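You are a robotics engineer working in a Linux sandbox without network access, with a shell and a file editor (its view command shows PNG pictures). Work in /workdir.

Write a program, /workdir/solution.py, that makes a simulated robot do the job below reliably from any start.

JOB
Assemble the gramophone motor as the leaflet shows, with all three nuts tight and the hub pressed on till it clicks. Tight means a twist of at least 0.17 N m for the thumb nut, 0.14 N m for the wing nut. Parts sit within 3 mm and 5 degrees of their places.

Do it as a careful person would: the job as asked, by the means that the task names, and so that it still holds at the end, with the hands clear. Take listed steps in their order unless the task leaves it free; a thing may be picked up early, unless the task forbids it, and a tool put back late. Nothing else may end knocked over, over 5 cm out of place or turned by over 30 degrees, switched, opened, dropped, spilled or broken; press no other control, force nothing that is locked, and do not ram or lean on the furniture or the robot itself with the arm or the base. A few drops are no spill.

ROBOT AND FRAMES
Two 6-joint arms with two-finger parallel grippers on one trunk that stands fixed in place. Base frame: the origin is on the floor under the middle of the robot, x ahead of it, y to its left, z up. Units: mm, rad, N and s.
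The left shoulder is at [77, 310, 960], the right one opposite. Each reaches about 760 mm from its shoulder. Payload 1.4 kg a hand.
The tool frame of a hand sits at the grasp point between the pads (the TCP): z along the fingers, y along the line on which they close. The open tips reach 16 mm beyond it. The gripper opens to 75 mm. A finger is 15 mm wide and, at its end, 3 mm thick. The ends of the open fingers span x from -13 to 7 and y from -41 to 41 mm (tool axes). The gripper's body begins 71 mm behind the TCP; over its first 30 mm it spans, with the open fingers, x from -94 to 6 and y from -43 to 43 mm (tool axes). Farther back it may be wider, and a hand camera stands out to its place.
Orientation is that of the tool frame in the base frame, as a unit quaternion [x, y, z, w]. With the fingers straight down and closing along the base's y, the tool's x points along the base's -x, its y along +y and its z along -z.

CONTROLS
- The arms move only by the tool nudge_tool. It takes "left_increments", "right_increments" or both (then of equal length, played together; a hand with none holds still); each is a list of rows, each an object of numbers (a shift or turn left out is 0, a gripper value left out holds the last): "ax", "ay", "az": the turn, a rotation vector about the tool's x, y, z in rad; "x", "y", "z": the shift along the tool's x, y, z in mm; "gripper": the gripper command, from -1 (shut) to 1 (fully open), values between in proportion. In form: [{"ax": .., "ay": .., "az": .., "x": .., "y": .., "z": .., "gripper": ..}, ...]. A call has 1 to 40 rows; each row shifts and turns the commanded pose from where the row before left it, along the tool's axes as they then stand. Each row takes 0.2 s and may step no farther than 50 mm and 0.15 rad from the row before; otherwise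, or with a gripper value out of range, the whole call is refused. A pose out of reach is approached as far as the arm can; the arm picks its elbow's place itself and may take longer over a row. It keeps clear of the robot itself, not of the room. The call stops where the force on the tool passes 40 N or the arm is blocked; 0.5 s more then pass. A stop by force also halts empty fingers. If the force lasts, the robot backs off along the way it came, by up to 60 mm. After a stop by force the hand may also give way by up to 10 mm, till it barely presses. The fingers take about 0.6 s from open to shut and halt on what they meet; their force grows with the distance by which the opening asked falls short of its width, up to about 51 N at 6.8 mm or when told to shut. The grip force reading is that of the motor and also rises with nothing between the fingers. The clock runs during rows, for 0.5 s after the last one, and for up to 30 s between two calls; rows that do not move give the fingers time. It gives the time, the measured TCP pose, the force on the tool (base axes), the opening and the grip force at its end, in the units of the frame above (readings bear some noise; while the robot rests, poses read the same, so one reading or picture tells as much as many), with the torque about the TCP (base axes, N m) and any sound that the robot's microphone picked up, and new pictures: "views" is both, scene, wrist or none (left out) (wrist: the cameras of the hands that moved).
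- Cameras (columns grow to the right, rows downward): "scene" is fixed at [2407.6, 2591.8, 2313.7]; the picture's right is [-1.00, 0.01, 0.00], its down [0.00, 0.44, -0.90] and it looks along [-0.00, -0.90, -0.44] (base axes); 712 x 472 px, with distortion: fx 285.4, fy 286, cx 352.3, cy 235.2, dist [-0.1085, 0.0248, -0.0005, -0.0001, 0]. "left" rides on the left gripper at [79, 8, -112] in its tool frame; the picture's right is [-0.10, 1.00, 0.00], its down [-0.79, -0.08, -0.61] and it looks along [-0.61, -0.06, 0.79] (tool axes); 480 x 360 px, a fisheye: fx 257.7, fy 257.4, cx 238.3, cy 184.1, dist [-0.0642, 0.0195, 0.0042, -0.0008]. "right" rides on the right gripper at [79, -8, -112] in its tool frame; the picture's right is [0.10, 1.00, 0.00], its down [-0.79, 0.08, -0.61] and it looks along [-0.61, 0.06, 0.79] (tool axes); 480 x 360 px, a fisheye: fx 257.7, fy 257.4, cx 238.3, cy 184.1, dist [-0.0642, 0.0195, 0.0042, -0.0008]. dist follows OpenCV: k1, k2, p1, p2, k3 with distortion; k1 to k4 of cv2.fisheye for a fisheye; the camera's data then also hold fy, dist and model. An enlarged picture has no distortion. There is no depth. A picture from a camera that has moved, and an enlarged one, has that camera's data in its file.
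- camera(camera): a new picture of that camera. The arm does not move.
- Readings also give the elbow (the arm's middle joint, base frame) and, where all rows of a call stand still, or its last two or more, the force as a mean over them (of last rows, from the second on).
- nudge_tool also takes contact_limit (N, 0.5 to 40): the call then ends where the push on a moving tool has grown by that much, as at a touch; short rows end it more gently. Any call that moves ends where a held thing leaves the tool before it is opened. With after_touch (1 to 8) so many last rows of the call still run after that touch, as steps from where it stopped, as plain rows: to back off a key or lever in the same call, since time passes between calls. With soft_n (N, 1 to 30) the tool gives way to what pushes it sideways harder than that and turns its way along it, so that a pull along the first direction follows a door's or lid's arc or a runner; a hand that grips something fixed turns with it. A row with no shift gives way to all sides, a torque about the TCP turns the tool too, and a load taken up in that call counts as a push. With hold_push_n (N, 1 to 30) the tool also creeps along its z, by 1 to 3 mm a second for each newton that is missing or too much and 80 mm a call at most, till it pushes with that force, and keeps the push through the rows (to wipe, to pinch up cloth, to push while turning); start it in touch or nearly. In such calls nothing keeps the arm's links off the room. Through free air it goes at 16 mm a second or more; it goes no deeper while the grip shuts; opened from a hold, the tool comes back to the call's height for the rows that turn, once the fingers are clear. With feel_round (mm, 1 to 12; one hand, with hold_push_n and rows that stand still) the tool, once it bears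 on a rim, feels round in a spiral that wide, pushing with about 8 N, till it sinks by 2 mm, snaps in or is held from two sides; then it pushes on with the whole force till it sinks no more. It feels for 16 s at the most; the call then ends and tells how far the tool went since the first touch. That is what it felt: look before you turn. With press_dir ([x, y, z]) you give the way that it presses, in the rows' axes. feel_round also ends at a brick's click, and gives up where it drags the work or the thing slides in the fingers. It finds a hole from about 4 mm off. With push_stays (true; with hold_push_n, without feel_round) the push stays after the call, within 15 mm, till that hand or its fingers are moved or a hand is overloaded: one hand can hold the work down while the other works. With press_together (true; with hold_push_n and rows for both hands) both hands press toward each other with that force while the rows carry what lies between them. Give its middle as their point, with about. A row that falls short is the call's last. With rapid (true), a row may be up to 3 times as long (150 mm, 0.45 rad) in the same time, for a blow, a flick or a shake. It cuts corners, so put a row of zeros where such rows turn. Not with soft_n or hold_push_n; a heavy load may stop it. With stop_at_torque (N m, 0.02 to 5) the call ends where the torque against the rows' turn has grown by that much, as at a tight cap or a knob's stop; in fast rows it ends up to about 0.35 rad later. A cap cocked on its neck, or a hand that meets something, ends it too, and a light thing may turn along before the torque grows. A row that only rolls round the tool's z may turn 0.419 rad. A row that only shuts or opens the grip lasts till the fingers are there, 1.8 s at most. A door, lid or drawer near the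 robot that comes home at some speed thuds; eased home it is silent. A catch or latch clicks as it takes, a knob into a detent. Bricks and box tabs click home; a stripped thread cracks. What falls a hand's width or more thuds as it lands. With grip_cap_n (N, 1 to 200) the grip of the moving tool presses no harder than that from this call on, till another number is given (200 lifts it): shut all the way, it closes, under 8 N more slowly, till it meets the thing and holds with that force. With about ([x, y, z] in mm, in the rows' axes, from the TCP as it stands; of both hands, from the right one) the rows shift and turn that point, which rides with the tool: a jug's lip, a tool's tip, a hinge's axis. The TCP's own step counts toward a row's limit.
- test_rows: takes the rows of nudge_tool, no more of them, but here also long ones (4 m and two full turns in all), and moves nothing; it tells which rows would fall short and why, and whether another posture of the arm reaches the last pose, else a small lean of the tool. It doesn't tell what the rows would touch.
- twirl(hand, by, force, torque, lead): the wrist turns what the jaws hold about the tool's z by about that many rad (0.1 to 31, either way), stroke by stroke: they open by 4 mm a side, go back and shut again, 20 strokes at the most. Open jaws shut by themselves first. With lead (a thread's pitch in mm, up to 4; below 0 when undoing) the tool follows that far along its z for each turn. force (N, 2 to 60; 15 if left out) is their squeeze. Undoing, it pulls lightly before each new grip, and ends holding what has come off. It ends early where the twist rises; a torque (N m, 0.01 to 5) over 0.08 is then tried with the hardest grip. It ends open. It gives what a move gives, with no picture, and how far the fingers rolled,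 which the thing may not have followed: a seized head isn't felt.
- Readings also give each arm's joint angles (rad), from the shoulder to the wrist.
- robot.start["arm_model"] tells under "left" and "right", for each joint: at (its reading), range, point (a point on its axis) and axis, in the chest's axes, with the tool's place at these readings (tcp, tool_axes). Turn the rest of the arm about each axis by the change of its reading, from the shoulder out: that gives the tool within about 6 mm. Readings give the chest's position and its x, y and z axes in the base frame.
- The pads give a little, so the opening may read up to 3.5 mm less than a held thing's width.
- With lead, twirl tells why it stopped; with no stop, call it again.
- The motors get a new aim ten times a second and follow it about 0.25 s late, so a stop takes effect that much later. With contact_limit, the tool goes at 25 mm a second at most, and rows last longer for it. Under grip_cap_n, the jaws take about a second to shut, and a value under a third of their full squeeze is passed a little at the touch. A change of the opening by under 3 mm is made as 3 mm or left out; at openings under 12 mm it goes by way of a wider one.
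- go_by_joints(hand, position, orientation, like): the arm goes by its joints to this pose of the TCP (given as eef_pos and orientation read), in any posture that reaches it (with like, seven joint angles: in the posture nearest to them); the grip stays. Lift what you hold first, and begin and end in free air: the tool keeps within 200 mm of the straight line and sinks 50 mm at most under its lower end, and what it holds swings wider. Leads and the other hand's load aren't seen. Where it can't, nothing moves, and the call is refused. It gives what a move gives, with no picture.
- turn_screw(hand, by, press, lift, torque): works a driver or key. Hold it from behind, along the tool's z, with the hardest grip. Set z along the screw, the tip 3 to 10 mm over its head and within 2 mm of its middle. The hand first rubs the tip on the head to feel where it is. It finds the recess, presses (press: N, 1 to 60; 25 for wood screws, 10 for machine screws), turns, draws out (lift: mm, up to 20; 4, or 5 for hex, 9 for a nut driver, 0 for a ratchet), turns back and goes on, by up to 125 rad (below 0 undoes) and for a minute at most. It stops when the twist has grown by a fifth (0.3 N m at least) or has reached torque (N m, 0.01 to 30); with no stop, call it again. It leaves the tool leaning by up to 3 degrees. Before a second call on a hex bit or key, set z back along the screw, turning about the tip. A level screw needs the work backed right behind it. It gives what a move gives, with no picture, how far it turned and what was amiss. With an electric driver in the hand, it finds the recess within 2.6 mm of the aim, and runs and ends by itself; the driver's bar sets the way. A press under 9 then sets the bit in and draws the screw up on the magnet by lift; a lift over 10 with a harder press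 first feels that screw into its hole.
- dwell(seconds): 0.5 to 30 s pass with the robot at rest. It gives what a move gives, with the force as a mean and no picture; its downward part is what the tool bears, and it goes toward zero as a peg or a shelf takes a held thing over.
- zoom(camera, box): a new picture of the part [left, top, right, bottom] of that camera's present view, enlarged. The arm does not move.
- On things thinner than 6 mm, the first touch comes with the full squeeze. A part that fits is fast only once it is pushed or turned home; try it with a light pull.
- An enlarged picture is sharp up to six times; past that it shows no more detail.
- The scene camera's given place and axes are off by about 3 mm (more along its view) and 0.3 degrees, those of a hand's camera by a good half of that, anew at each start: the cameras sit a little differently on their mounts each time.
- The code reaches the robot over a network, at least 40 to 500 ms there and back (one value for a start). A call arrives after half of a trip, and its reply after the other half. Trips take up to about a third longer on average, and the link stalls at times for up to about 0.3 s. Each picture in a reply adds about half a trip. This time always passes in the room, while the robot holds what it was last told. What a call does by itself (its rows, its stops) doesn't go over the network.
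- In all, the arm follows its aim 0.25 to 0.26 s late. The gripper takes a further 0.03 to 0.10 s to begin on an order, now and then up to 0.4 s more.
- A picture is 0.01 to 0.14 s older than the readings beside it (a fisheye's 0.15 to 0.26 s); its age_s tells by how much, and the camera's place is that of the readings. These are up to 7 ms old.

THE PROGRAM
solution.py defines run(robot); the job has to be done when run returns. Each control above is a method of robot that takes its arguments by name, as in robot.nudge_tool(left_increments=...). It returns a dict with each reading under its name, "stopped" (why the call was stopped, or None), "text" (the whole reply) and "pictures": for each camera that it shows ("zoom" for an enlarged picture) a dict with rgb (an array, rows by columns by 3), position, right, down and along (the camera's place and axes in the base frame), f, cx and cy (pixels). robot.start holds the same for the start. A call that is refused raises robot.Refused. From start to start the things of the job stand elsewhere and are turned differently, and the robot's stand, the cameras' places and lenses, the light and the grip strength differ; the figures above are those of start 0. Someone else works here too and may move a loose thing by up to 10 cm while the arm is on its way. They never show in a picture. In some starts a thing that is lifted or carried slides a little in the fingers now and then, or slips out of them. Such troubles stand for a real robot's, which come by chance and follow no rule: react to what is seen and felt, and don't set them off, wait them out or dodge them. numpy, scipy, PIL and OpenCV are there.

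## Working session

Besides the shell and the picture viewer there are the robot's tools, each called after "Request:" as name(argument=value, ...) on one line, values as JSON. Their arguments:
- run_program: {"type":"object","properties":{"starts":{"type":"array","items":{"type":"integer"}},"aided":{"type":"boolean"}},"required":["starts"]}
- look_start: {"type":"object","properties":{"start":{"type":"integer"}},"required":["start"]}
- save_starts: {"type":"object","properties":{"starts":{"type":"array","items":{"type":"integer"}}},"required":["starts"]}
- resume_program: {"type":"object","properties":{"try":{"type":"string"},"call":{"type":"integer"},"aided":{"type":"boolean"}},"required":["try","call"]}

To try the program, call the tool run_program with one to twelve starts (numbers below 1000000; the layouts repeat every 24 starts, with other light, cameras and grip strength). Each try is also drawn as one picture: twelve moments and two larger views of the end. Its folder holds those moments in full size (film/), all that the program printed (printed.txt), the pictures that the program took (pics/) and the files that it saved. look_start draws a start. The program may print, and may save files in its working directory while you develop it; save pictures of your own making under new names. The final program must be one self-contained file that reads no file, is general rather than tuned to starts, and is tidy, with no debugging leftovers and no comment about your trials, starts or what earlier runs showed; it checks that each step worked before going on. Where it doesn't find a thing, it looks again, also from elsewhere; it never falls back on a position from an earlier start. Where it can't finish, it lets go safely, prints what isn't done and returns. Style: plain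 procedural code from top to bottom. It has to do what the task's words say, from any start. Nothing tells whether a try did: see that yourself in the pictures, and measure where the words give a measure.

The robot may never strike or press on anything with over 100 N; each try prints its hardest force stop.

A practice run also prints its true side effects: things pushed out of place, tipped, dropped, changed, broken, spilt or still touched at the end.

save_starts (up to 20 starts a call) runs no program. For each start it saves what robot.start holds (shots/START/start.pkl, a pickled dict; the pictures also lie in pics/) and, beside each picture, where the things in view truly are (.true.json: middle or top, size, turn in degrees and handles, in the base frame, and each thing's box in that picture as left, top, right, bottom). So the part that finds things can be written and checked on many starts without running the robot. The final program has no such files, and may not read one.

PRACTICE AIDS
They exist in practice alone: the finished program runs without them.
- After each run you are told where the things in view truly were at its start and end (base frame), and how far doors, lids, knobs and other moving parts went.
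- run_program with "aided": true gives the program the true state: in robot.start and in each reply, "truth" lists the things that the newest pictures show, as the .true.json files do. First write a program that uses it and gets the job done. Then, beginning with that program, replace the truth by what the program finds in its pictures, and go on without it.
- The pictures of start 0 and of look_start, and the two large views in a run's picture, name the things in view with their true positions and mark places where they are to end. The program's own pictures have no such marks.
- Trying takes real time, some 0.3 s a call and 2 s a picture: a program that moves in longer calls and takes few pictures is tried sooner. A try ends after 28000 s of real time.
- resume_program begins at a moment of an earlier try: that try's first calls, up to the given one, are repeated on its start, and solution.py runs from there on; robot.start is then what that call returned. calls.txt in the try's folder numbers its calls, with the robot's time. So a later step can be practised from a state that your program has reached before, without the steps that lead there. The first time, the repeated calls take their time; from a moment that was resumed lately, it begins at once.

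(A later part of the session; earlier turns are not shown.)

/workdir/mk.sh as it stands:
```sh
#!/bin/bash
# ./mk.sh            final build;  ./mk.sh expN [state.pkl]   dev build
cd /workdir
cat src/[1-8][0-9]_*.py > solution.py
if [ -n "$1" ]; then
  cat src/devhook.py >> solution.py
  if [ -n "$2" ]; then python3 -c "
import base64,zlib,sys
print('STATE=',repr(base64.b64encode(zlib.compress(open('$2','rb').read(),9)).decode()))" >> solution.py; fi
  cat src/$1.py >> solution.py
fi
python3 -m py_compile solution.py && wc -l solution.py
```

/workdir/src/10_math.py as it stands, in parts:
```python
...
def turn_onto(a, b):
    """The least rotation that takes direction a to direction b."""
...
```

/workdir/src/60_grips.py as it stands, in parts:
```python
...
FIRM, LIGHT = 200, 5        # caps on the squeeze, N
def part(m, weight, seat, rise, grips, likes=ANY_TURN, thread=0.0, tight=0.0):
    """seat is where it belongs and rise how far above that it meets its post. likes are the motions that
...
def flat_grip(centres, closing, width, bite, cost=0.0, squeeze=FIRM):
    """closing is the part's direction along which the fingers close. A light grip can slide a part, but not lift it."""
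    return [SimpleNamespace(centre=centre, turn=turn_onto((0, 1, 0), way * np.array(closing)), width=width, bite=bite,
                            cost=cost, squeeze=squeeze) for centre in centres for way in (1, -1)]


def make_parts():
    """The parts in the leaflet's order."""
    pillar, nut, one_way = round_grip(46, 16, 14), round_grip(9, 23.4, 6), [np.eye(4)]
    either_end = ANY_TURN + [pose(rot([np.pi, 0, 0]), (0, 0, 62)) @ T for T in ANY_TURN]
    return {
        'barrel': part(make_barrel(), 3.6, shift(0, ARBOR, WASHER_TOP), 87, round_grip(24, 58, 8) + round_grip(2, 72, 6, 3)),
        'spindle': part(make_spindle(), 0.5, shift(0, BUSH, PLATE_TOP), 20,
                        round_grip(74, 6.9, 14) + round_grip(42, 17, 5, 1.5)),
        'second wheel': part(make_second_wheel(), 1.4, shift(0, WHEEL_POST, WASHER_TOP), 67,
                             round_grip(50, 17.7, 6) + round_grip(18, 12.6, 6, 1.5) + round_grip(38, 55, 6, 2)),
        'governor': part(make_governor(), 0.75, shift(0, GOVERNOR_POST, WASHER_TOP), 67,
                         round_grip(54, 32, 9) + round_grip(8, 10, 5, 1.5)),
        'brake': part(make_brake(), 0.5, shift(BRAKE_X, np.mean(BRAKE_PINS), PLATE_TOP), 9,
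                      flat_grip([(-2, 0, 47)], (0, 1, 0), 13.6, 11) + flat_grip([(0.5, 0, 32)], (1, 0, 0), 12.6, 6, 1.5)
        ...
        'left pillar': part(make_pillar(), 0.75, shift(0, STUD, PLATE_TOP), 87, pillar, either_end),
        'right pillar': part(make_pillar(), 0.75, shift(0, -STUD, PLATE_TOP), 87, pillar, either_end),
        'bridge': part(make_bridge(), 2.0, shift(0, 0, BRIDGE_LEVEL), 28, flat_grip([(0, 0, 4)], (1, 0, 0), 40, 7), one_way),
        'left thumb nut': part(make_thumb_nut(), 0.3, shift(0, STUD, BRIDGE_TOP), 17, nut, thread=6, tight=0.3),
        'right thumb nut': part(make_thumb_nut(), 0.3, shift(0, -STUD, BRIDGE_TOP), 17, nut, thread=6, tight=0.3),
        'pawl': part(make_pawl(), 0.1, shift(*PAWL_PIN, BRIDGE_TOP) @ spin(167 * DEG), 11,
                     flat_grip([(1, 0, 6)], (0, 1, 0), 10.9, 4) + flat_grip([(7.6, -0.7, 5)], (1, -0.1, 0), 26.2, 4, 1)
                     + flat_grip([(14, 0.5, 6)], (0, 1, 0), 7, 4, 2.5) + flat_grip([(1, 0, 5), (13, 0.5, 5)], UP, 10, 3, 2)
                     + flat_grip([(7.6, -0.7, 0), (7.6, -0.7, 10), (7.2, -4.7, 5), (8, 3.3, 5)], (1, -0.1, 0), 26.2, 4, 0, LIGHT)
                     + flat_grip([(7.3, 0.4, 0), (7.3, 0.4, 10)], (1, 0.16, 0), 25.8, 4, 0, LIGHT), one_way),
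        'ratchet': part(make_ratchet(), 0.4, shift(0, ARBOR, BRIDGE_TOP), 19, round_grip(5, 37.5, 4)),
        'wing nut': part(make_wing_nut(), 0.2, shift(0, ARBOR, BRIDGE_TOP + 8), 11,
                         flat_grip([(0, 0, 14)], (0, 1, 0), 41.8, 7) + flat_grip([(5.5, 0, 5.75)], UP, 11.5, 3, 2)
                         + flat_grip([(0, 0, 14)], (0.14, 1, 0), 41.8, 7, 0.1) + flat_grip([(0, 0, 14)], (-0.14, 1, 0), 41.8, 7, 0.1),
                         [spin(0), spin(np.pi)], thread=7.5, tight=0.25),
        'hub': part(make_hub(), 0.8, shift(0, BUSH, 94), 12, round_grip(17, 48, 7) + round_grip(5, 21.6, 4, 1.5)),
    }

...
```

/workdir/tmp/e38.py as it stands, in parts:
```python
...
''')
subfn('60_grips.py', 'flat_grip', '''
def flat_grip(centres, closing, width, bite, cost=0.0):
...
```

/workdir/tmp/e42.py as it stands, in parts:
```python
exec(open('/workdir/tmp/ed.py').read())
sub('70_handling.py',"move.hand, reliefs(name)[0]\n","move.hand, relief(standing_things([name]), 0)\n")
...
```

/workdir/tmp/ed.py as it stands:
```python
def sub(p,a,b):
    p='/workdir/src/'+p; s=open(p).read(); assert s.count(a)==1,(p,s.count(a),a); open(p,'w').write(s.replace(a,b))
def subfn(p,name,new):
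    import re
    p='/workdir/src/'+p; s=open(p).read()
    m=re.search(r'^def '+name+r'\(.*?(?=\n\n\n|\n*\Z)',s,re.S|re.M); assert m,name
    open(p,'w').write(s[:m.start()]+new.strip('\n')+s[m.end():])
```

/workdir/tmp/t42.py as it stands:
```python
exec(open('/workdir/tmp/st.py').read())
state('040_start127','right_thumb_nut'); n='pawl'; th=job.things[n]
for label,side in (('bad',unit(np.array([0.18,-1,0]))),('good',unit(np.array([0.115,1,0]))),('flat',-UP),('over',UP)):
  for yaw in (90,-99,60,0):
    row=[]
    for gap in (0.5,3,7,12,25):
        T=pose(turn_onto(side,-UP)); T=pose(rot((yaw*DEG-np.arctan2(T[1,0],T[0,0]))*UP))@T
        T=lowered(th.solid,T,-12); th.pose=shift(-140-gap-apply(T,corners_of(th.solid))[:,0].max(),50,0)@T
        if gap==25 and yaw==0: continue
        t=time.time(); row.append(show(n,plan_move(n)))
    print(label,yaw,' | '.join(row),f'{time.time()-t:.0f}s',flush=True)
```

```bash
cd /workdir && cat > tmp/e1.py <<'EOF'
exec(open('/workdir/tmp/ed.py').read())
sub('60_grips.py', """                     + flat_grip([(7.6, -0.7, 0), (7.6, -0.7, 10), (7.2, -4.7, 5), (8, 3.3, 5)], (1, -0.1, 0), 26.2, 4, 0, LIGHT)
                     + flat_grip([(7.3, 0.4, 0), (7.3, 0.4, 10)], (1, 0.16, 0), 25.8, 4, 0, LIGHT), one_way),""",
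"""                     + sum(pinches, []), one_way),""")
sub('60_grips.py', """    return {
        'barrel': part(""", """    pinches = [flat_grip([(7.5 - slope * y, y + 4 * slope - 0.3, 5 + z)], (1, slope, 0), 26, 4, (abs(y) + abs(z)) / 5, LIGHT)
               for slope, y, z in product((-0.1, 0.16), (-4, 0, 4), (-5, 0, 5))]
    return {
        'barrel': part(""")
EOF
python3 tmp/e1.py; sed -i 's/for gap in (0.5,3,7,12,25)/for gap in (0.5,3)/' tmp/t42.py; ./mk.sh; cat tmp/dev.py | head -12; time OMP_NUM_THREADS=1 python3 tmp/t42.py
```

```text
2442 solution.py
import sys,pickle,time,json,glob
for _f in sorted(glob.glob('/workdir/src/[1-8][0-9]_*.py')): exec(compile(open(_f).read(),_f,'exec'))
np.set_printoptions(precision=2,suppress=True,linewidth=200)
def cam_pose(p):
    u,_,vt=np.linalg.svd(np.array([p['right'],p['down'],p['along']],float).T); return pose(u@vt,p['position'])
def rpose(r,h): return pose(Rotation.from_quat(r[h+'_orientation']).as_matrix(),r[h+'_eef_pos'])
def pview(p,cam=None): return make_view(p['rgb'],p['f'],(p['cx'],p['cy']),cam_pose(p) if cam is None else cam)
def sheet(ims,cols,out,w=None):
    w=w or ims[0].shape[1]
    ims=[cv2.resize(np.ascontiguousarray(i),(w,w*i.shape[0]//i.shape[1]),interpolation=cv2.INTER_AREA) for i in ims]
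    H=max(i.shape[0] for i in ims); ims=[np.vstack([i,np.zeros((H-i.shape[0],w,3),np.uint8)]) for i in ims]
    while len(ims)%cols: ims.append(np.zeros_like(ims[0]))
bad 90 NONE | l5.5w26(5,5)L[-21  21] 1s
bad -99 r6.7w26(-5,-5)L[-21 -21] | r6.4w26(-5,-5)L[-15   0] 1s
bad 60 NONE | NONE 0s
bad 0 r43.1w10(10,10)S[0-10] | r42.8w10(5,5)S[0-10] 7s
good 90 r5.7w26(10,10)L[-15   0] | l5.4w26(5,5)L[-15   0] 1s
good -99 r6.0w26(-5,-5)L[-21  21] | r6.1w26(-5,-5)L[-15   0] 1s
good 60 NONE | l19.1w10(-18,-18)S[010] 7s
good 0 l17.7w10(8,8)S[010] | l17.5w10(8,8)S[010] 7s
flat 90 NONE | l4.7w26(-5,-5)L[-21  21] 1s
flat -99 r5.5w26(5,5)L[-21 -21] | r4.5w26(-5,-5)L[-21 -21] 1s
flat 60 NONE | NONE 0s
flat 0 r5.5w11(10,10)S[00-1] | r5.3w11(5,5)S[00-1] 7s
over 90 l5.5w26(-5,-5)L[-21  21] | r5.2w26(-5,-5)L[-21  21] 1s
over -99 NONE | l5.4w26(5,5)L[-21 -21] 1s
over 60 NONE | NONE 0s
over 0 l23.0w11(10,10)S[001] | l22.5w11(5,5)S[001] 7s
real	1m22.789s
user	1m22.123s
sys	0m0.302s
```

```bash
cd /workdir && cat > tmp/e1.py <<'EOF'
exec(open('/workdir/tmp/ed.py').read())
sub('60_grips.py', """    pinches = [flat_grip([(7.5 - slope * y, y + 4 * slope - 0.3, 5 + z)], (1, slope, 0), 26, 4, (abs(y) + abs(z)) / 5, LIGHT)
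               for slope, y, z in product((-0.1, 0.16), (-4, 0, 4), (-5, 0, 5))]
""", "")
sub('60_grips.py', "+ sum(pinches, []), one_way),", "+ pinches((7.5, -0.3, 5), 26), one_way),")
sub('60_grips.py', '''def make_parts():
''', '''def pinches(centre, length):
    """Light grips on the ends of a part that lies along x; they may be askew, and off its middle."""
    grips = []
    for skew, y, z in product(((-0.1, 0), (0.16, 0), (0.5, 0), (-0.5, 0), (0, 0.5), (0, -0.5)), (-4.5, 0, 4.5), (-6, 0, 6)):
        R = turn_onto((1, 0, 0), (1, *skew))
        grips += flat_grip([centre + R @ (0, y, z)], R[:, 0], length, 4, (abs(y) + abs(z)) / 5 + 10 * (1 - R[0, 0]), LIGHT)
    return grips


def make_parts():
''')
EOF
python3 tmp/e1.py; grep -n "def turn_onto" -A8 src/10_math.py; ./mk.sh; time OMP_NUM_THREADS=1 python3 tmp/t42.py
```

```text
65:def turn_onto(a, b):
66-    """The least rotation that takes direction a to direction b."""
67-    a, b = unit(a), unit(b)
68-    axis = np.cross(a, b)
69-    if np.linalg.norm(axis) < 1e-9:
70-        axis = np.cross(a, [0.6, 0.8, 0.0])
71-    return rot(unit(axis) * np.arccos(np.clip(a @ b, -1, 1)))
72-
73-
2449 solution.py
bad 90 NONE | r6.3w26(5,5)L[-21  21] 2s
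bad -99 r7.4w26(-5,-5)L[-21 -21] | l6.3w26(5,5)L[-15   0] 2s
bad 60 l8.5w26(7,7)L[-15   0] | r5.4w26(-5,-5)L[-15   0] 2s
bad 0 r43.1w10(10,10)S[0-10] | r42.8w10(5,5)S[0-10] 6s
good 90 r6.4w26(10,10)L[-15   0] | l5.9w26(5,5)L[-15   0] 2s
good -99 r6.6w26(-5,-5)L[-21  21] | l6.0w26(5,5)L[-15   0] 2s
good 60 l8.1w26(5,5)L[-15   0] | l19.1w10(-18,-18)S[010] 6s
good 0 l17.7w10(8,8)S[010] | l17.5w10(8,8)S[010] 6s
flat 90 NONE | l5.2w26(-5,-5)L[-21  21] 2s
flat -99 r6.1w26(5,5)L[-21 -21] | r4.8w26(-5,-5)L[-21 -21] 2s
flat 60 l8.0w26(5,5)L[-15   0] | r6.2w26(10,10)L[-15   0] 2s
flat 0 r5.5w11(10,10)S[00-1] | r5.3w11(5,5)S[00-1] 6s
over 90 l5.8w26(-5,-5)L[-21  21] | r5.6w26(-5,-5)L[-21  21] 2s
over -99 r6.0w26(10,10)L[-15   0] | r5.9w26(0,0)L[-21 -21] 2s
over 60 l7.9w26(0,0)L[-15   0] | l6.2w26(0,0)L[-15   0] 2s
over 0 l23.0w11(10,10)S[001] | l22.5w11(5,5)S[001] 6s
real	1m48.243s
user	1m47.912s
sys	0m0.274s
```

```bash
cd /workdir && cp -r src old/src_048 && ./mk.sh full
```

```text
2648 solution.py
```

Request:
run_program(starts=[150,153,154,155,156,157,158,159,161,165,166,167], aided=true)

```text
start 150: the program ran to its end; ended at 1066 s after 643 calls; force stops 0; side effects: none; picture: runs/048_start150/film.png
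truly, at the start (base frame, mm): spring barrel middle [574.0, 250.0, 768.0], turned -11.0 degrees; second wheel middle [570.0, -170.0, 788.0], turned -90.0 degrees; turntable spindle middle [570.0, -320.0, 805.0], turned -90.0 degrees; governor middle [570.0, -250.0, 789.0], turned -90.0 degrees; speed brake middle [497.0, -310.0, 790.0], turned -90.0 degrees; pillar middle [490.0, -185.0, 791.0], turned -90.0 degrees; pillar middle [490.0, -245.0, 791.0], turned -90.0 degrees; motor bridge middle [475.0, 283.0, 771.0], turned -90.0 degrees; pawl middle [311.0, 13.0, 743.0], turned -77.0 degrees; ratchet wheel middle [689.0, 275.0, 744.0], turned 91.0 degrees; thumb nut middle [367.0, -255.0, 759.0], turned 0.0 degrees; thumb nut middle [313.0, 177.0, 750.0], turned 157.0 degrees; wing nut middle [371.0, 99.0, 760.0], turned -80.0 degrees; turntable hub middle [581.0, 164.0, 768.0], turned -78.0 degrees; motor bed middle [465.0, 15.0, 804.0], turned -90.0 degrees; repair board middle [475.0, 15.0, 746.0], turned -90.0 degrees
truly, at the end (base frame, mm): spring barrel middle [465.0, 65.0, 786.0], turned -70.0 degrees; second wheel middle [465.0, 20.0, 798.0], turned -37.0 degrees; turntable spindle middle [465.0, -16.0, 813.0], turned -59.0 degrees; governor middle [465.0, -44.0, 799.0], turned -15.0 degrees; speed brake middle [436.0, -44.0, 798.0], turned -90.0 degrees; pillar middle [465.0, 115.0, 799.0], turned -82.0 degrees; pillar middle [465.0, -85.0, 799.0], turned -176.0 degrees; motor bridge middle [465.0, 14.0, 839.0], turned -90.0 degrees; pawl middle [469.0, 38.0, 843.0], turned -89.0 degrees; ratchet wheel middle [465.0, 65.0, 842.0], turned 41.0 degrees; thumb nut middle [465.0, -85.0, 845.0], turned 19.0 degrees; thumb nut middle [465.0, 115.0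, 845.0], turned -155.0 degrees; wing nut middle [465.0, 65.0, 857.0], turned 136.0 degrees; turntable hub middle [465.0, -16.0, 861.0], turned -113.0 degrees; bridge rest middle [475.0, 283.0, 757.0], turned -90.0 degrees; peg board middle [529.0, -245.0, 767.0], turned -90.0 degrees
 miss [-1.2 -0.8 -1.6  0.   0.4  0.3] gap 67.9 
[616 t=1030 r=2895/2376]   ov191 identify left ['hub'] [117.04 151.58  15.83] -> True (hub merit 0.66 score 0.66 [116.  151.4  15.3] head 0 tilt 1 TRUE [116. 149.  16.] d [-0. -2.  1.] yaw -78.0 tilt 0)
[618 t=1033 r=2898/2378]   ov192 refit left hub score 0.67/859 moved [ 0.2 -0.   0.3  0.4  1.  -0.1] [116.2 151.4  15.6] head -10 tilt 0 TRUE [116. 149.  16.] d [-0. -2.  0.] yaw -78.0 tilt 0
[619 t=1034 r=2899/2379]     steer drop 0.0 miss [-1.5  1.  -0.9  0.2  0.4  0.2] z 25.9 slack 2.3 Fz 0.0
[620 t=1036 r=2903/2384]   took hub True gap 46.4 grip force 56.4
[622 t=1040 r=2909/2390]   travel left miss [-0.4 -1.8  4.8 -0.5 -0.3  0.2] gap 46.4 weight 1.4
[623 t=1040 r=2910/2390]   ov193 held hub True score 0.48 moved [ 0.2 -0.   0.  -0.  -0.4  0. ] gap 46.4 [ -0.2 -28.6 131.7] head -45 tilt 0 TRUE [  0. -29. 130.] d [ 0. -0. -2.] yaw -113.0 tilt 1
[624 t=1040 r=2911/2391]   ov194 bed_offset left score 0.60/967 moved [-0.3  0.3  1.8 -0.1 -0.3  0.1] 
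[625 t=1042 r=2913/2393]     steer drop 0.0 miss [ 0.  -0.5  0.9 -0.3 -0.2  0.1] z 142.7 slack -4.1 Fz -3.3
[626 t=1042 r=2914/2394]   ov195 bed_offset left score 0.60/965 moved [ 0.  -0.3  0.2  0.1 -0.1  0.1] 
[627 t=1043 r=2915/2395]     steer drop 5.6 miss [-0.1  0.3  3.  -0.  -0.   0.2] z 140.0 slack -1.1 Fz 0.0
[628 t=1044 r=2916/2396]     steer drop 2.6 miss [ 0.7 -0.7  4.2 -0.1 -0.3 -0.3] z 135.8 slack -2.7 Fz -1.8
[629 t=1045 r=2917/2397]     steer drop 0.3 miss [0.1 0.8 0.1 0.1 0.2 0. ] z 135.7 slack -2.3 Fz -2.4
[630 t=1046 r=2918/2398]     steer drop 0.3 miss [-1.1 -0.1 -0.5  0.3  0.2 -0.2] z 136.2 slack -1.5 Fz -1.1
[631 t=1047 r=2919/2399]     steer drop 0.3 miss [ 0.9 -0.  -0.2 -0.1 -0.   0. ] z 136.5 slack -1.1 Fz -1.4
[632 t=1048 r=2920/2400]     steer drop 0.3 miss [-0.7  0.6 -1.6  0.1  0.3  0. ] z 138.0 slack 0.9 Fz -1.4
[633 t=1049 r=2924/2404]     steer drop 7.2 miss [ 0.8  0.2 12.6 -0.   0.  -0.1] z 125.5 slack 2.1 Fz -0.8
[633 t=1049 r=2924/2404]   touch_down True goal [ -1.75 -29.58 122.83]
[634 t=1051 r=2930/2410]   lowered, height -1.5
[637 t=1054 r=2952/2432] HEARD snap
[637 t=1056 r=2952/2432]   pressed True [-1.3 -0.4 15.3]
[641 t=1061 r=2972/2451]   ov196 bed_offset left score 0.59/1010 moved [ 0.   0.7  2.5 -0.  -0.3  0.2] 
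[642 t=1061 r=2973/2452]   ov197 HEIGHT hub -3.3 score 0.67 [  1.  -31.7 106.7] head -45 tilt 0 TRUE [  0. -31. 109.] d [-1.  1.  2.] yaw -113.0 tilt 0
[642 t=1061 r=2973/2452] checkpoint hub
The motor is assembled.

start 153: the program ran to its end; ended at 1208 s after 597 calls; force stops 0; side effects: none; picture: runs/048_start153/film.png
truly, at the start (base frame, mm): spring barrel middle [570.0, 165.0, 768.0], turned -90.0 degrees; second wheel middle [570.0, -220.0, 788.0], turned -90.0 degrees; turntable spindle middle [570.0, -370.0, 805.0], turned -90.0 degrees; governor middle [570.0, -300.0, 789.0], turned -90.0 degrees; speed brake middle [497.0, -360.0, 790.0], turned -90.0 degrees; pillar middle [490.0, -235.0, 791.0], turned -90.0 degrees; pillar middle [490.0, -295.0, 791.0], turned -90.0 degrees; motor bridge middle [475.0, 233.0, 771.0], turned -90.0 degrees; pawl middle [370.0, 135.0, 757.0], turned 3.0 degrees; ratchet wheel middle [745.0, 270.0, 744.0], turned 108.0 degrees; thumb nut middle [395.0, -352.0, 759.0], turned 158.0 degrees; thumb nut middle [314.0, 136.0, 750.0], turned 12.0 degrees; wing nut middle [354.0, -177.0, 760.0], turned -125.0 degrees; turntable hub middle [613.0, 49.0, 768.0], turned -24.0 degrees; bridge rest middle [475.0, 233.0, 757.0], turned -90.0 degrees; motor bed middle [465.0, -35.0, 804.0], turned -90.0 degrees
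truly, at the end (base frame, mm): spring barrel middle [465.0, 15.0, 786.0], turned -131.0 degrees; second wheel middle [465.0, -30.0, 798.0], turned -31.0 degrees; turntable spindle middle [465.0, -66.0, 813.0], turned -45.0 degrees; governor middle [465.0, -94.0, 799.0], turned -15.0 degrees; speed brake middle [436.0, -94.0, 798.0], turned -90.0 degrees; pillar middle [465.0, 65.0, 799.0], turned -27.0 degrees; pillar middle [464.0, -135.0, 799.0], turned -165.0 degrees; motor bridge middle [465.0, -35.0, 839.0], turned -90.0 degrees; pawl middle [469.0, -11.0, 843.0], turned -89.0 degrees; ratchet wheel middle [465.0, 15.0, 842.0], turned 47.0 degrees; thumb nut middle [465.0, -135.0, 845.0], turned 177.0 degrees; thumb nut middle [465.0, 65.0, 845.0], turned -79.0 degrees; wing nut middle [465.0, 15.0, 857.0], turned 133.0 degrees; turntable hub middle [464.0, -65.0, 861.0], turned -42.0 degrees; peg board middle [530.0, -295.0, 767.0], turned -90.0 degrees; bridge rest middle [475.0, 233.0, 757.0], turned -90.0 degrees
56.7 stop True miss [-1.3 -0.2 -2.8  0.6  0.3  0.3] Tz 0.0 Fz -0.3 lead [ 0.8  1.8 -0.4]
[572 t=1162 r=3096/2627]   ov177 bed_offset left score 0.64/958 moved [-1.5 -1.4  0.6 -0.1 -0.6  0. ] 
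[573 t=1162 r=3098/2628]   ov178 HEIGHT wing nut 0.3 score 0.62 [  0.7  50.6 104.8] head -137 tilt 0 TRUE [  0.  50. 105.] d [-1. -1.  0.] yaw 133.0 tilt 0
[573 t=1162 r=3098/2628] checkpoint wing nut
[573 t=1162 r=3098/2628] PLAN hub left cost 2.2 leans 36 35 from [150.64  84.69  15.81] w48 to SEAT
[574 t=1167 r=3101/2631]   travel left miss [ 0.3  0.9  4.3 -0.  -0.1  0. ] gap 67.6 
[575 t=1167 r=3102/2632]   ov179 identify left ['hub'] [150.64  84.69  15.81] -> True (hub merit 0.64 score 0.64 [150.5  84.7  16.7] head -28 tilt 0 TRUE [148.  84.  16.] d [-2. -1. -1.] yaw -24.0 tilt 0)
[577 t=1170 r=3105/2634]   ov180 refit left hub score 0.71/855 moved [-2.  -0.1  0.6  0.2 -0.1  0. ] [148.4  84.6  17.3] head -27 tilt 0 TRUE [148.  84.  16.] d [-0. -1. -1.] yaw -24.0 tilt 0
[578 t=1172 r=3106/2635]     steer drop 0.0 miss [-0.5 -0.5  0.   0.1 -0.1  0.1] z 25.7 slack 2.6 Fz 0.4
[579 t=1174 r=3110/2640]   took hub True gap 46.8 grip force 57.2
[581 t=1180 r=3118/2647]   travel left miss [ 1.2 -3.   4.7 -0.3 -0.5 -0. ] gap 46.8 weight 0.9
[582 t=1180 r=3119/2648]   ov181 held hub True score 0.64 moved [-0.6 -0.1 -0.1 -0.1  0.3  0.1] gap 46.8 [ -0.8 -27.9 131.3] head -45 tilt 1 TRUE [  0. -27. 130.] d [ 1.  1. -1.] yaw -42.0 tilt 1
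[583 t=1180 r=3121/2650]   ov182 bed_offset left score 0.54/1252 moved [-1.7  0.1  2.2 -0.1 -0.3  0. ] 
[584 t=1182 r=3123/2652]     steer drop 0.0 miss [-1.1  0.2 -0.2 -0.3 -0.1  0.1] z 141.7 slack -3.3 Fz 0.0
[585 t=1182 r=3124/2653]   ov183 bed_offset left score 0.54/1244 moved [-0.4 -0.5  0.4 -0.   0.   0. ] 
[586 t=1184 r=3126/2654]     steer drop 6.0 miss [ 0.   0.   4.6 -0.2  0.2  0.2] z 137.2 slack -1.7 Fz -1.3
[587 t=1187 r=3133/2661]     steer drop 8.3 miss [ 0.7 -1.  10.5 -0.1 -0.2 -0.3] z 126.7 slack 5.6 Fz -0.6
[587 t=1187 r=3133/2661]   touch_down True goal [ -5.45 -28.   120.89]
[588 t=1189 r=3142/2670]   lowered, height -0.4
[591 t=1194 r=3171/2700] HEARD snap
[591 t=1196 r=3171/2700]   pressed True [ 0.   0.  15.5]
[595 t=1202 r=3192/2719]   ov184 bed_offset left score 0.54/1011 moved [-0.8  1.2  1.7 -0.2 -0.4  0.1] 
[596 t=1202 r=3193/2721]   ov185 HEIGHT hub -1.8 score 0.71 [  0.7 -31.2 108.2] head -45 tilt 0 TRUE [ -1. -30. 109.] d [-2.  1.  1.] yaw -42.0 tilt 1
[596 t=1202 r=3193/2721] checkpoint hub
The motor is assembled.

start 154: the program ran to its end; ended at 1122 s after 596 calls; force stops 0; side effects: none; picture: runs/048_start154/film.png
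truly, at the start (base frame, mm): spring barrel middle [601.0, 170.0, 768.0], turned 150.0 degrees; second wheel middle [570.0, -220.0, 788.0], turned -90.0 degrees; turntable spindle middle [570.0, -370.0, 805.0], turned -90.0 degrees; governor middle [570.0, -300.0, 789.0], turned -90.0 degrees; speed brake middle [497.0, -360.0, 790.0], turned -90.0 degrees; pillar middle [490.0, -235.0, 791.0], turned -90.0 degrees; pillar middle [490.0, -295.0, 791.0], turned -90.0 degrees; motor bridge middle [475.0, 233.0, 771.0], turned -90.0 degrees; pawl middle [311.0, -188.0, 745.0], turned -146.0 degrees; ratchet wheel middle [583.0, 294.0, 756.0], turned 17.0 degrees; thumb nut middle [355.0, -186.0, 759.0], turned -142.0 degrees; thumb nut middle [412.0, -356.0, 759.0], turned -109.0 degrees; wing nut middle [309.0, -39.0, 749.0], turned -161.0 degrees; turntable hub middle [604.0, 36.0, 768.0], turned -109.0 degrees; bridge rest middle [475.0, 233.0, 757.0], turned -90.0 degrees; motor bed middle [465.0, -35.0, 804.0], turned -90.0 degrees
truly, at the end (base frame, mm): spring barrel middle [465.0, 15.0, 786.0], turned 78.0 degrees; second wheel middle [465.0, -30.0, 798.0], turned -34.0 degrees; turntable spindle middle [465.0, -66.0, 813.0], turned -45.0 degrees; governor middle [465.0, -94.0, 799.0], turned -15.0 degrees; speed brake middle [437.0, -94.0, 798.0], turned -89.0 degrees; pillar middle [465.0, 65.0, 799.0], turned -39.0 degrees; pillar middle [464.0, -135.0, 799.0], turned -126.0 degrees; motor bridge middle [465.0, -35.0, 839.0], turned -90.0 degrees; pawl middle [470.0, -11.0, 843.0], turned -92.0 degrees; ratchet wheel middle [465.0, 15.0, 842.0], turned -50.0 degrees; thumb nut middle [465.0, 65.0, 845.0], turned -136.0 degrees; thumb nut middle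 [465.0, -135.0, 845.0], turned -99.0 degrees; wing nut middle [465.0, 15.0, 857.0], turned 120.0 degrees; turntable hub middle [464.0, -66.0, 861.0], turned -108.0 degrees; bridge rest middle [475.0, 233.0, 757.0], turned -90.0 degrees; peg board middle [529.0, -295.0, 767.0], turned -90.0 degrees
-1.  0.] yaw 120.0 tilt 0
[568 t=1073 r=2903/2519] checkpoint wing nut
[568 t=1073 r=2903/2519] PLAN hub left cost 2.6 leans 35 35 from [140.99  69.48  16.03] w48 to SEAT
[569 t=1078 r=2905/2521]   travel left miss [ 0.3  2.   3.2 -0.3 -0.2  0.1] gap 67.7 
[570 t=1078 r=2907/2522]   ov171 identify left ['hub'] [140.99  69.48  16.03] -> True (hub merit 0.63 score 0.63 [141.2  69.5  17. ] head -45 tilt 0 TRUE [139.  71.  16.] d [-2.  1. -1.] yaw -109.0 tilt 0)
[572 t=1081 r=2910/2524]   ov172 refit left hub score 0.71/843 moved [-2.3 -0.9  0.7 -0.4  0.1 -0. ] [138.9  68.5  17.7] head -47 tilt 0 TRUE [139.  71.  16.] d [ 0.  2. -2.] yaw -109.0 tilt 0
[573 t=1083 r=2911/2525]     steer drop 0.0 miss [-1.1 -0.2 -2.3 -0.   0.2  0.4] z 28.4 slack 2.7 Fz 0.2
[574 t=1084 r=2911/2526]     steer drop 0.0 miss [-1.   0.3 -1.3  0.3  0.1 -0.1] z 27.3 slack 3.5 Fz 0.2
[575 t=1086 r=2916/2531]   took hub True gap 46.5 grip force 56.0
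[577 t=1090 r=2924/2539]   travel left miss [ 2.  -0.8  3.5 -0.3 -1.1  0.5] gap 46.5 weight 1.4
[578 t=1090 r=2925/2539]   ov173 held hub True score 0.66 moved [-0.  -0.1 -0.2  0.1 -0.1 -0. ] gap 46.5 [ -2.4 -30.  132.3] head -46 tilt 1 TRUE [ -1. -29. 131.] d [ 1.  1. -1.] yaw -108.0 tilt 1
[579 t=1090 r=2926/2540]   ov174 bed_offset left score 0.56/982 moved [-2.1 -0.7  2.1 -0.1 -0.1 -0.2] 
[580 t=1093 r=2928/2542]     steer drop 0.0 miss [-0.1 -0.8 -0.6  0.3  0.2 -0.2] z 142.8 slack -2.2 Fz -1.1
[581 t=1093 r=2929/2543]   ov175 bed_offset left score 0.55/1352 moved [-0.2 -0.3 -0.2  0.  -0.  -0. ] 
[582 t=1095 r=2931/2545]     steer drop 6.0 miss [-0.2 -0.7  2.   0.4  0.3 -0.1] z 140.4 slack 1.4 Fz -0.6
[583 t=1096 r=2932/2546]     steer drop 4.9 miss [-0.1  0.2  2.2  0.3  0.5  0. ] z 138.2 slack 4.1 Fz -0.9
[584 t=1097 r=2933/2547]     steer drop 2.7 miss [-0.1 -0.3  3.6 -0.   0.2  0. ] z 134.7 slack 3.3 Fz -0.7
[585 t=1100 r=2939/2552]     steer drop 5.7 miss [-0.3 -0.7 11.9 -0.5 -0.2 -0. ] z 122.8 slack 5.8 Fz -1.3
[585 t=1100 r=2939/2552]   touch_down True goal [ -5.39 -28.81 121.01]
[586 t=1101 r=2946/2560]   lowered, height -0.9
[590 t=1108 r=2983/2597] HEARD snap
[590 t=1110 r=2983/2597]   pressed True [ 0.  -1.  21.4]
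[594 t=1116 r=3007/2620]   ov176 bed_offset left score 0.55/1077 moved [-0.9  1.1  1.6 -0.1 -0.1 -0.1] 
[595 t=1116 r=3008/2621]   ov177 HEIGHT hub -2.0 score 0.70 [  0.5 -31.6 108. ] head -45 tilt 1 TRUE [ -1. -31. 109.] d [-1.  1.  1.] yaw -108.0 tilt 1
[595 t=1116 r=3008/2621] checkpoint hub
The motor is assembled.

start 155: the program ran to its end; ended at 640 s after 336 calls; force stops 0; side effects: none; picture: runs/048_start155/film.png
truly, at the start (base frame, mm): spring barrel middle [668.0, 274.0, 756.0], turned 92.0 degrees; second wheel middle [570.0, -170.0, 788.0], turned -90.0 degrees; turntable spindle middle [570.0, -320.0, 805.0], turned -90.0 degrees; governor middle [570.0, -250.0, 789.0], turned -90.0 degrees; speed brake middle [497.0, -310.0, 790.0], turned -90.0 degrees; pillar middle [490.0, -185.0, 791.0], turned -90.0 degrees; pillar middle [490.0, -245.0, 791.0], turned -90.0 degrees; motor bridge middle [475.0, 283.0, 771.0], turned -90.0 degrees; pawl middle [368.0, 199.0, 757.0], turned 100.0 degrees; ratchet wheel middle [549.0, 207.0, 756.0], turned 25.0 degrees; thumb nut middle [375.0, 57.0, 759.0], turned -71.0 degrees; thumb nut middle [326.0, 10.0, 759.0], turned -167.0 degrees; wing nut middle [361.0, 279.0, 760.0], turned 102.0 degrees; turntable hub middle [640.0, 350.0, 756.0], turned -4.0 degrees; bridge rest middle [475.0, 283.0, 757.0], turned -90.0 degrees; motor bed middle [465.0, 15.0, 804.0], turned -90.0 degrees
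truly, at the end (base frame, mm): spring barrel middle [465.0, 65.0, 786.0], turned 12.0 degrees; second wheel middle [465.0, 20.0, 798.0], turned -34.0 degrees; turntable spindle middle [465.0, -16.0, 813.0], turned -56.0 degrees; governor middle [465.0, -44.0, 799.0], turned -15.0 degrees; speed brake middle [436.0, -45.0, 798.0], turned -90.0 degrees; pillar middle [466.0, 115.0, 799.0], turned -81.0 degrees; pillar middle [465.0, -86.0, 799.0], turned 170.0 degrees; motor bridge middle [474.0, 281.0, 771.0], turned -89.0 degrees; pawl middle [368.0, 199.0, 757.0], turned 100.0 degrees; ratchet wheel middle [549.0, 207.0, 756.0], turned 25.0 degrees; thumb nut middle [375.0, 57.0, 759.0], turned -71.0 degrees; thumb nut middle [326.0, 10.0, 759.0], turned -167.0 degrees; wing nut middle [361.0, 281.0, 760.0], turned 102.0 degrees; turntable hub middle [640.0, 350.0, 756.0], turned -4.0 degrees; bridge rest middle [475.0, 283.0, 757.0], turned -90.0 degrees; peg board middle [529.0, -245.0, 767.0], turned -90.0 degrees
st False score 0.28 [  8.3 268.    5. ] head -0 tilt 0 TRUE [ 10. 268.   5.] d [ 2. -0.  0.] yaw -90.0 tilt 0
[325 t=611 r=1597/1116]   travel left miss [ 1.8 -1.  -2.1 -0.1  0.2  0. ] gap 74.6 
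[326 t=611 r=1599/1117] ov121 spots [(12, 374), (12, 158), (164, 314), (-52, 112), (56, 102), (-14, 190), (70, 202)]
[327 t=611 r=1603/1119]   ov122 identify left ['bridge'] [ 12. 374.   0.] -> True (bridge merit 0.38 score 0.47 [  0.3 284.   26.4] head -1 tilt 165 TRUE [  9. 266.  19.] d [  9. -18.  -7.] yaw -89.0 tilt 0)
[328 t=611 r=1609/1122]   ov123 identify left ['bridge'] [ 12. 158.   0.] -> False (bridge merit 0.07 score 0.26 [  6.  173.1  36.9] head 4 tilt 163 TRUE [  9. 266.  19.] d [  3.  93. -18.] yaw -89.0 tilt 0)
[329 t=611 r=1614/1125]   ov124 identify left ['bridge'] [164. 314.   0.] -> True (bridge merit 0.31 score 0.53 [142.4 288.9  14.4] head 2 tilt 128 TRUE [  9. 266.  19.] d [-133.  -23.    5.] yaw -89.0 tilt 0)
[330 t=611 r=1619/1127]   ov125 identify left ['bridge'] [-52. 112.   0.] -> True (bridge merit 0.27 score 0.36 [-41.5  68.7  65.7] head -180 tilt 0 TRUE [  9. 266.  19.] d [ 50. 197. -47.] yaw -89.0 tilt 0)
[331 t=611 r=1624/1130]   ov126 identify left ['bridge'] [ 56. 102.   0.] -> True (bridge merit 0.22 score 0.35 [ 54.2 113.2  18.9] head -90 tilt 153 TRUE [  9. 266.  19.] d [-45. 153.   0.] yaw -89.0 tilt 0)
[332 t=611 r=1629/1132]   ov127 identify left ['bridge'] [-14. 190.   0.] -> True (bridge merit 0.27 score 0.57 [ -0.7 255.4  35.4] head 5 tilt 159 TRUE [  9. 266.  19.] d [ 10.  11. -16.] yaw -89.0 tilt 0)
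[333 t=611 r=1634/1135]   ov128 identify left ['bridge'] [ 70. 202.   0.] -> True (bridge merit 0.25 score 0.42 [  3.4 229.5  24. ] head 1 tilt 166 TRUE [  9. 266.  19.] d [ 6. 37. -5.] yaw -89.0 tilt 0)
[334 t=633 r=1637/1138]   travel left miss [-2.1  0.1 -3.2 -0.3  0.5  0.4] gap 74.6 
[335 t=633 r=1641/1139]   ov129 identify left ['bridge'] [  0.34 283.98  26.39] -> True (bridge merit 0.45 score 0.63 [  6.7 258.2  19.8] head -178 tilt 159 TRUE [  9. 266.  19.] d [ 2.  8. -1.] yaw -89.0 tilt 0)
[335 t=633 r=1642/1139] PLAN bridge NONE [  6.7 258.2  19.8] head -178 tilt 159 TRUE [  9. 266.  19.] d [ 2.  8. -1.] yaw -89.0 tilt 0
[335 t=633 r=1642/1139] RAKE bridge [  6.7 258.2  19.8] head -178 tilt 159 TRUE [  9. 266.  19.] d [ 2.  8. -1.] yaw -89.0 tilt 0
[335 t=633 r=1642/1139]   drag plan None
Stopped: the bridge lies where no grip reaches it
Not done: bridge, left thumb nut, right thumb nut, pawl, ratchet, wing nut, hub

start 156: the program ran to its end; ended at 1093 s after 662 calls; force stops 0; side effects: none; picture: runs/048_start156/film.png
truly, at the start (base frame, mm): spring barrel middle [651.0, 207.0, 763.0], turned 138.0 degrees; second wheel middle [570.0, -270.0, 788.0], turned -90.0 degrees; turntable spindle middle [570.0, -420.0, 805.0], turned -90.0 degrees; governor middle [570.0, -350.0, 789.0], turned -90.0 degrees; speed brake middle [497.0, -410.0, 790.0], turned -90.0 degrees; pillar middle [490.0, -285.0, 791.0], turned -90.0 degrees; pillar middle [490.0, -345.0, 791.0], turned -90.0 degrees; motor bridge middle [475.0, 183.0, 771.0], turned -90.0 degrees; pawl middle [333.0, -203.0, 757.0], turned 134.0 degrees; ratchet wheel middle [548.0, 140.0, 756.0], turned -134.0 degrees; thumb nut middle [399.0, -323.0, 759.0],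 turned -12.0 degrees; thumb nut middle [388.0, -277.0, 759.0], turned -153.0 degrees; wing nut middle [315.0, 105.0, 750.0], turned 3.0 degrees; turntable hub middle [621.0, 5.0, 768.0], turned -75.0 degrees; bridge rest middle [475.0, 183.0, 757.0], turned -90.0 degrees; motor bed middle [465.0, -85.0, 804.0], turned -90.0 degrees
truly, at the end (base frame, mm): spring barrel middle [465.0, -35.0, 786.0], turned 125.0 degrees; second wheel middle [465.0, -80.0, 798.0], turned -15.0 degrees; turntable spindle middle [465.0, -116.0, 813.0], turned -46.0 degrees; governor middle [465.0, -144.0, 799.0], turned -14.0 degrees; speed brake middle [436.0, -144.0, 798.0], turned -90.0 degrees; pillar middle [465.0, 15.0, 799.0], turned -15.0 degrees; pillar middle [465.0, -186.0, 799.0], turned -149.0 degrees; motor bridge middle [465.0, -85.0, 839.0], turned -90.0 degrees; pawl middle [468.0, -60.0, 843.0], turned -90.0 degrees; ratchet wheel middle [465.0, -36.0, 842.0], turned 176.0 degrees; thumb nut middle [465.0, -185.0, 845.0], turned 15.0 degrees; thumb nut middle [465.0, 15.0, 845.0], turned -123.0 degrees; wing nut middle [465.0, -35.0, 857.0], turned 120.0 degrees; turntable hub middle [464.0, -116.0, 861.0], turned -91.0 degrees; peg board middle [529.0, -345.0, 767.0], turned -90.0 degrees; bridge rest middle [475.0, 183.0, 757.0], turned -90.0 degrees
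.  0.  0.] yaw 120.0 tilt 0
[633 t=1045 r=2956/2456] checkpoint wing nut
[633 t=1045 r=2957/2456] PLAN hub left cost 2.8 leans 40 40 from [157.02  88.38  15.84] w48 to SEAT
[635 t=1053 r=2962/2461]   travel left miss [-0.2 -0.5 -2.1 -0.2  0.2  0.1] gap 67.5 
[636 t=1053 r=2963/2461]   ov198 identify left ['hub'] [157.02  88.38  15.84] -> True (hub merit 0.60 score 0.65 [159.1  89.   17.1] head -30 tilt 0 TRUE [156.  90.  16.] d [-3.  1. -1.] yaw -75.0 tilt 0)
[638 t=1056 r=2965/2463]   ov199 refit left hub score 0.65/830 moved [-3.6  0.2 -0.   0.2  0.1  0. ] [155.5  89.2  17.1] head -29 tilt 0 TRUE [156.  90.  16.] d [ 1.  1. -1.] yaw -75.0 tilt 0
[639 t=1057 r=2966/2464]     steer drop 0.0 miss [-0.7  0.5 -2.8  0.2  0.2  0.3] z 27.7 slack 3.6 Fz 0.3
[640 t=1058 r=2966/2465]     steer drop 0.0 miss [ 1.  -0.6  1.6  0.1 -0.2  0.2] z 23.4 slack 1.4 Fz -0.7
[641 t=1058 r=2967/2465]     steer drop 0.0 miss [-0.4 -0.3 -0.  -0.3 -0.1 -0.2] z 25.0 slack 1.8 Fz -0.2
[642 t=1060 r=2972/2471]   took hub True gap 46.5 grip force 51.2
[644 t=1065 r=2981/2479]   travel left miss [ 3.5 -1.4  6.8 -0.7 -0.7  0.2] gap 46.5 weight 1.2
[645 t=1065 r=2982/2480]   ov200 held hub True score 0.63 moved [-0.6 -0.1 -0.3  0.2 -0.1 -0.1] gap 46.5 [ -3.7 -29.4 130.3] head -45 tilt 1 TRUE [ -4. -30. 128.] d [-0. -1. -2.] yaw -91.0 tilt 1
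[646 t=1065 r=2983/2481]   ov201 bed_offset left score 0.46/1332 moved [-0.9  1.6  2.6  0.1 -0.4  0.2] 
[647 t=1067 r=2985/2483]     steer drop 0.0 miss [ 0.2  2.   0.8  0.3 -0.3  0.1] z 139.5 slack -5.2 Fz -1.0
[648 t=1067 r=2986/2483]   ov202 bed_offset left score 0.47/1315 moved [-0.3 -0.1 -0.   0.2  0.1  0.1] 
[649 t=1068 r=2987/2485]     steer drop 5.6 miss [-1.4  1.3  1.2  0.5  0.2  0.4] z 138.2 slack -0.9 Fz -0.7
[650 t=1069 r=2988/2486]     steer drop 4.4 miss [-0.2 -0.3  5.7  0.1  0.2 -0.1] z 132.5 slack -2.4 Fz -0.7
[651 t=1071 r=2995/2492]     steer drop 5.1 miss [ 0.7 -0.9  8.3 -0.3 -0.   0. ] z 124.2 slack 5.3 Fz 0.4
[651 t=1071 r=2995/2492]   touch_down True goal [ -5.16 -25.69 119.37]
[652 t=1073 r=3002/2500]   lowered, height -1.2
[656 t=1080 r=3043/2540] HEARD snap
[656 t=1082 r=3043/2540]   pressed True [-0.1  0.7 18.8]
[660 t=1088 r=3071/2568]   ov203 bed_offset left score 0.47/1055 moved [-1.9  1.3  2.  -0.2 -0.5 -0.1] 
[661 t=1088 r=3072/2569]   ov204 HEIGHT hub -1.7 score 0.68 [  0.1 -32.5 108.3] head -45 tilt 1 TRUE [ -1. -31. 109.] d [-1.  1.  1.] yaw -91.0 tilt 0
[661 t=1088 r=3072/2569] checkpoint hub
The motor is assembled.

start 157: the program ran to its end; ended at 1005 s after 596 calls; force stops 0; side effects: none; picture: runs/048_start157/film.png
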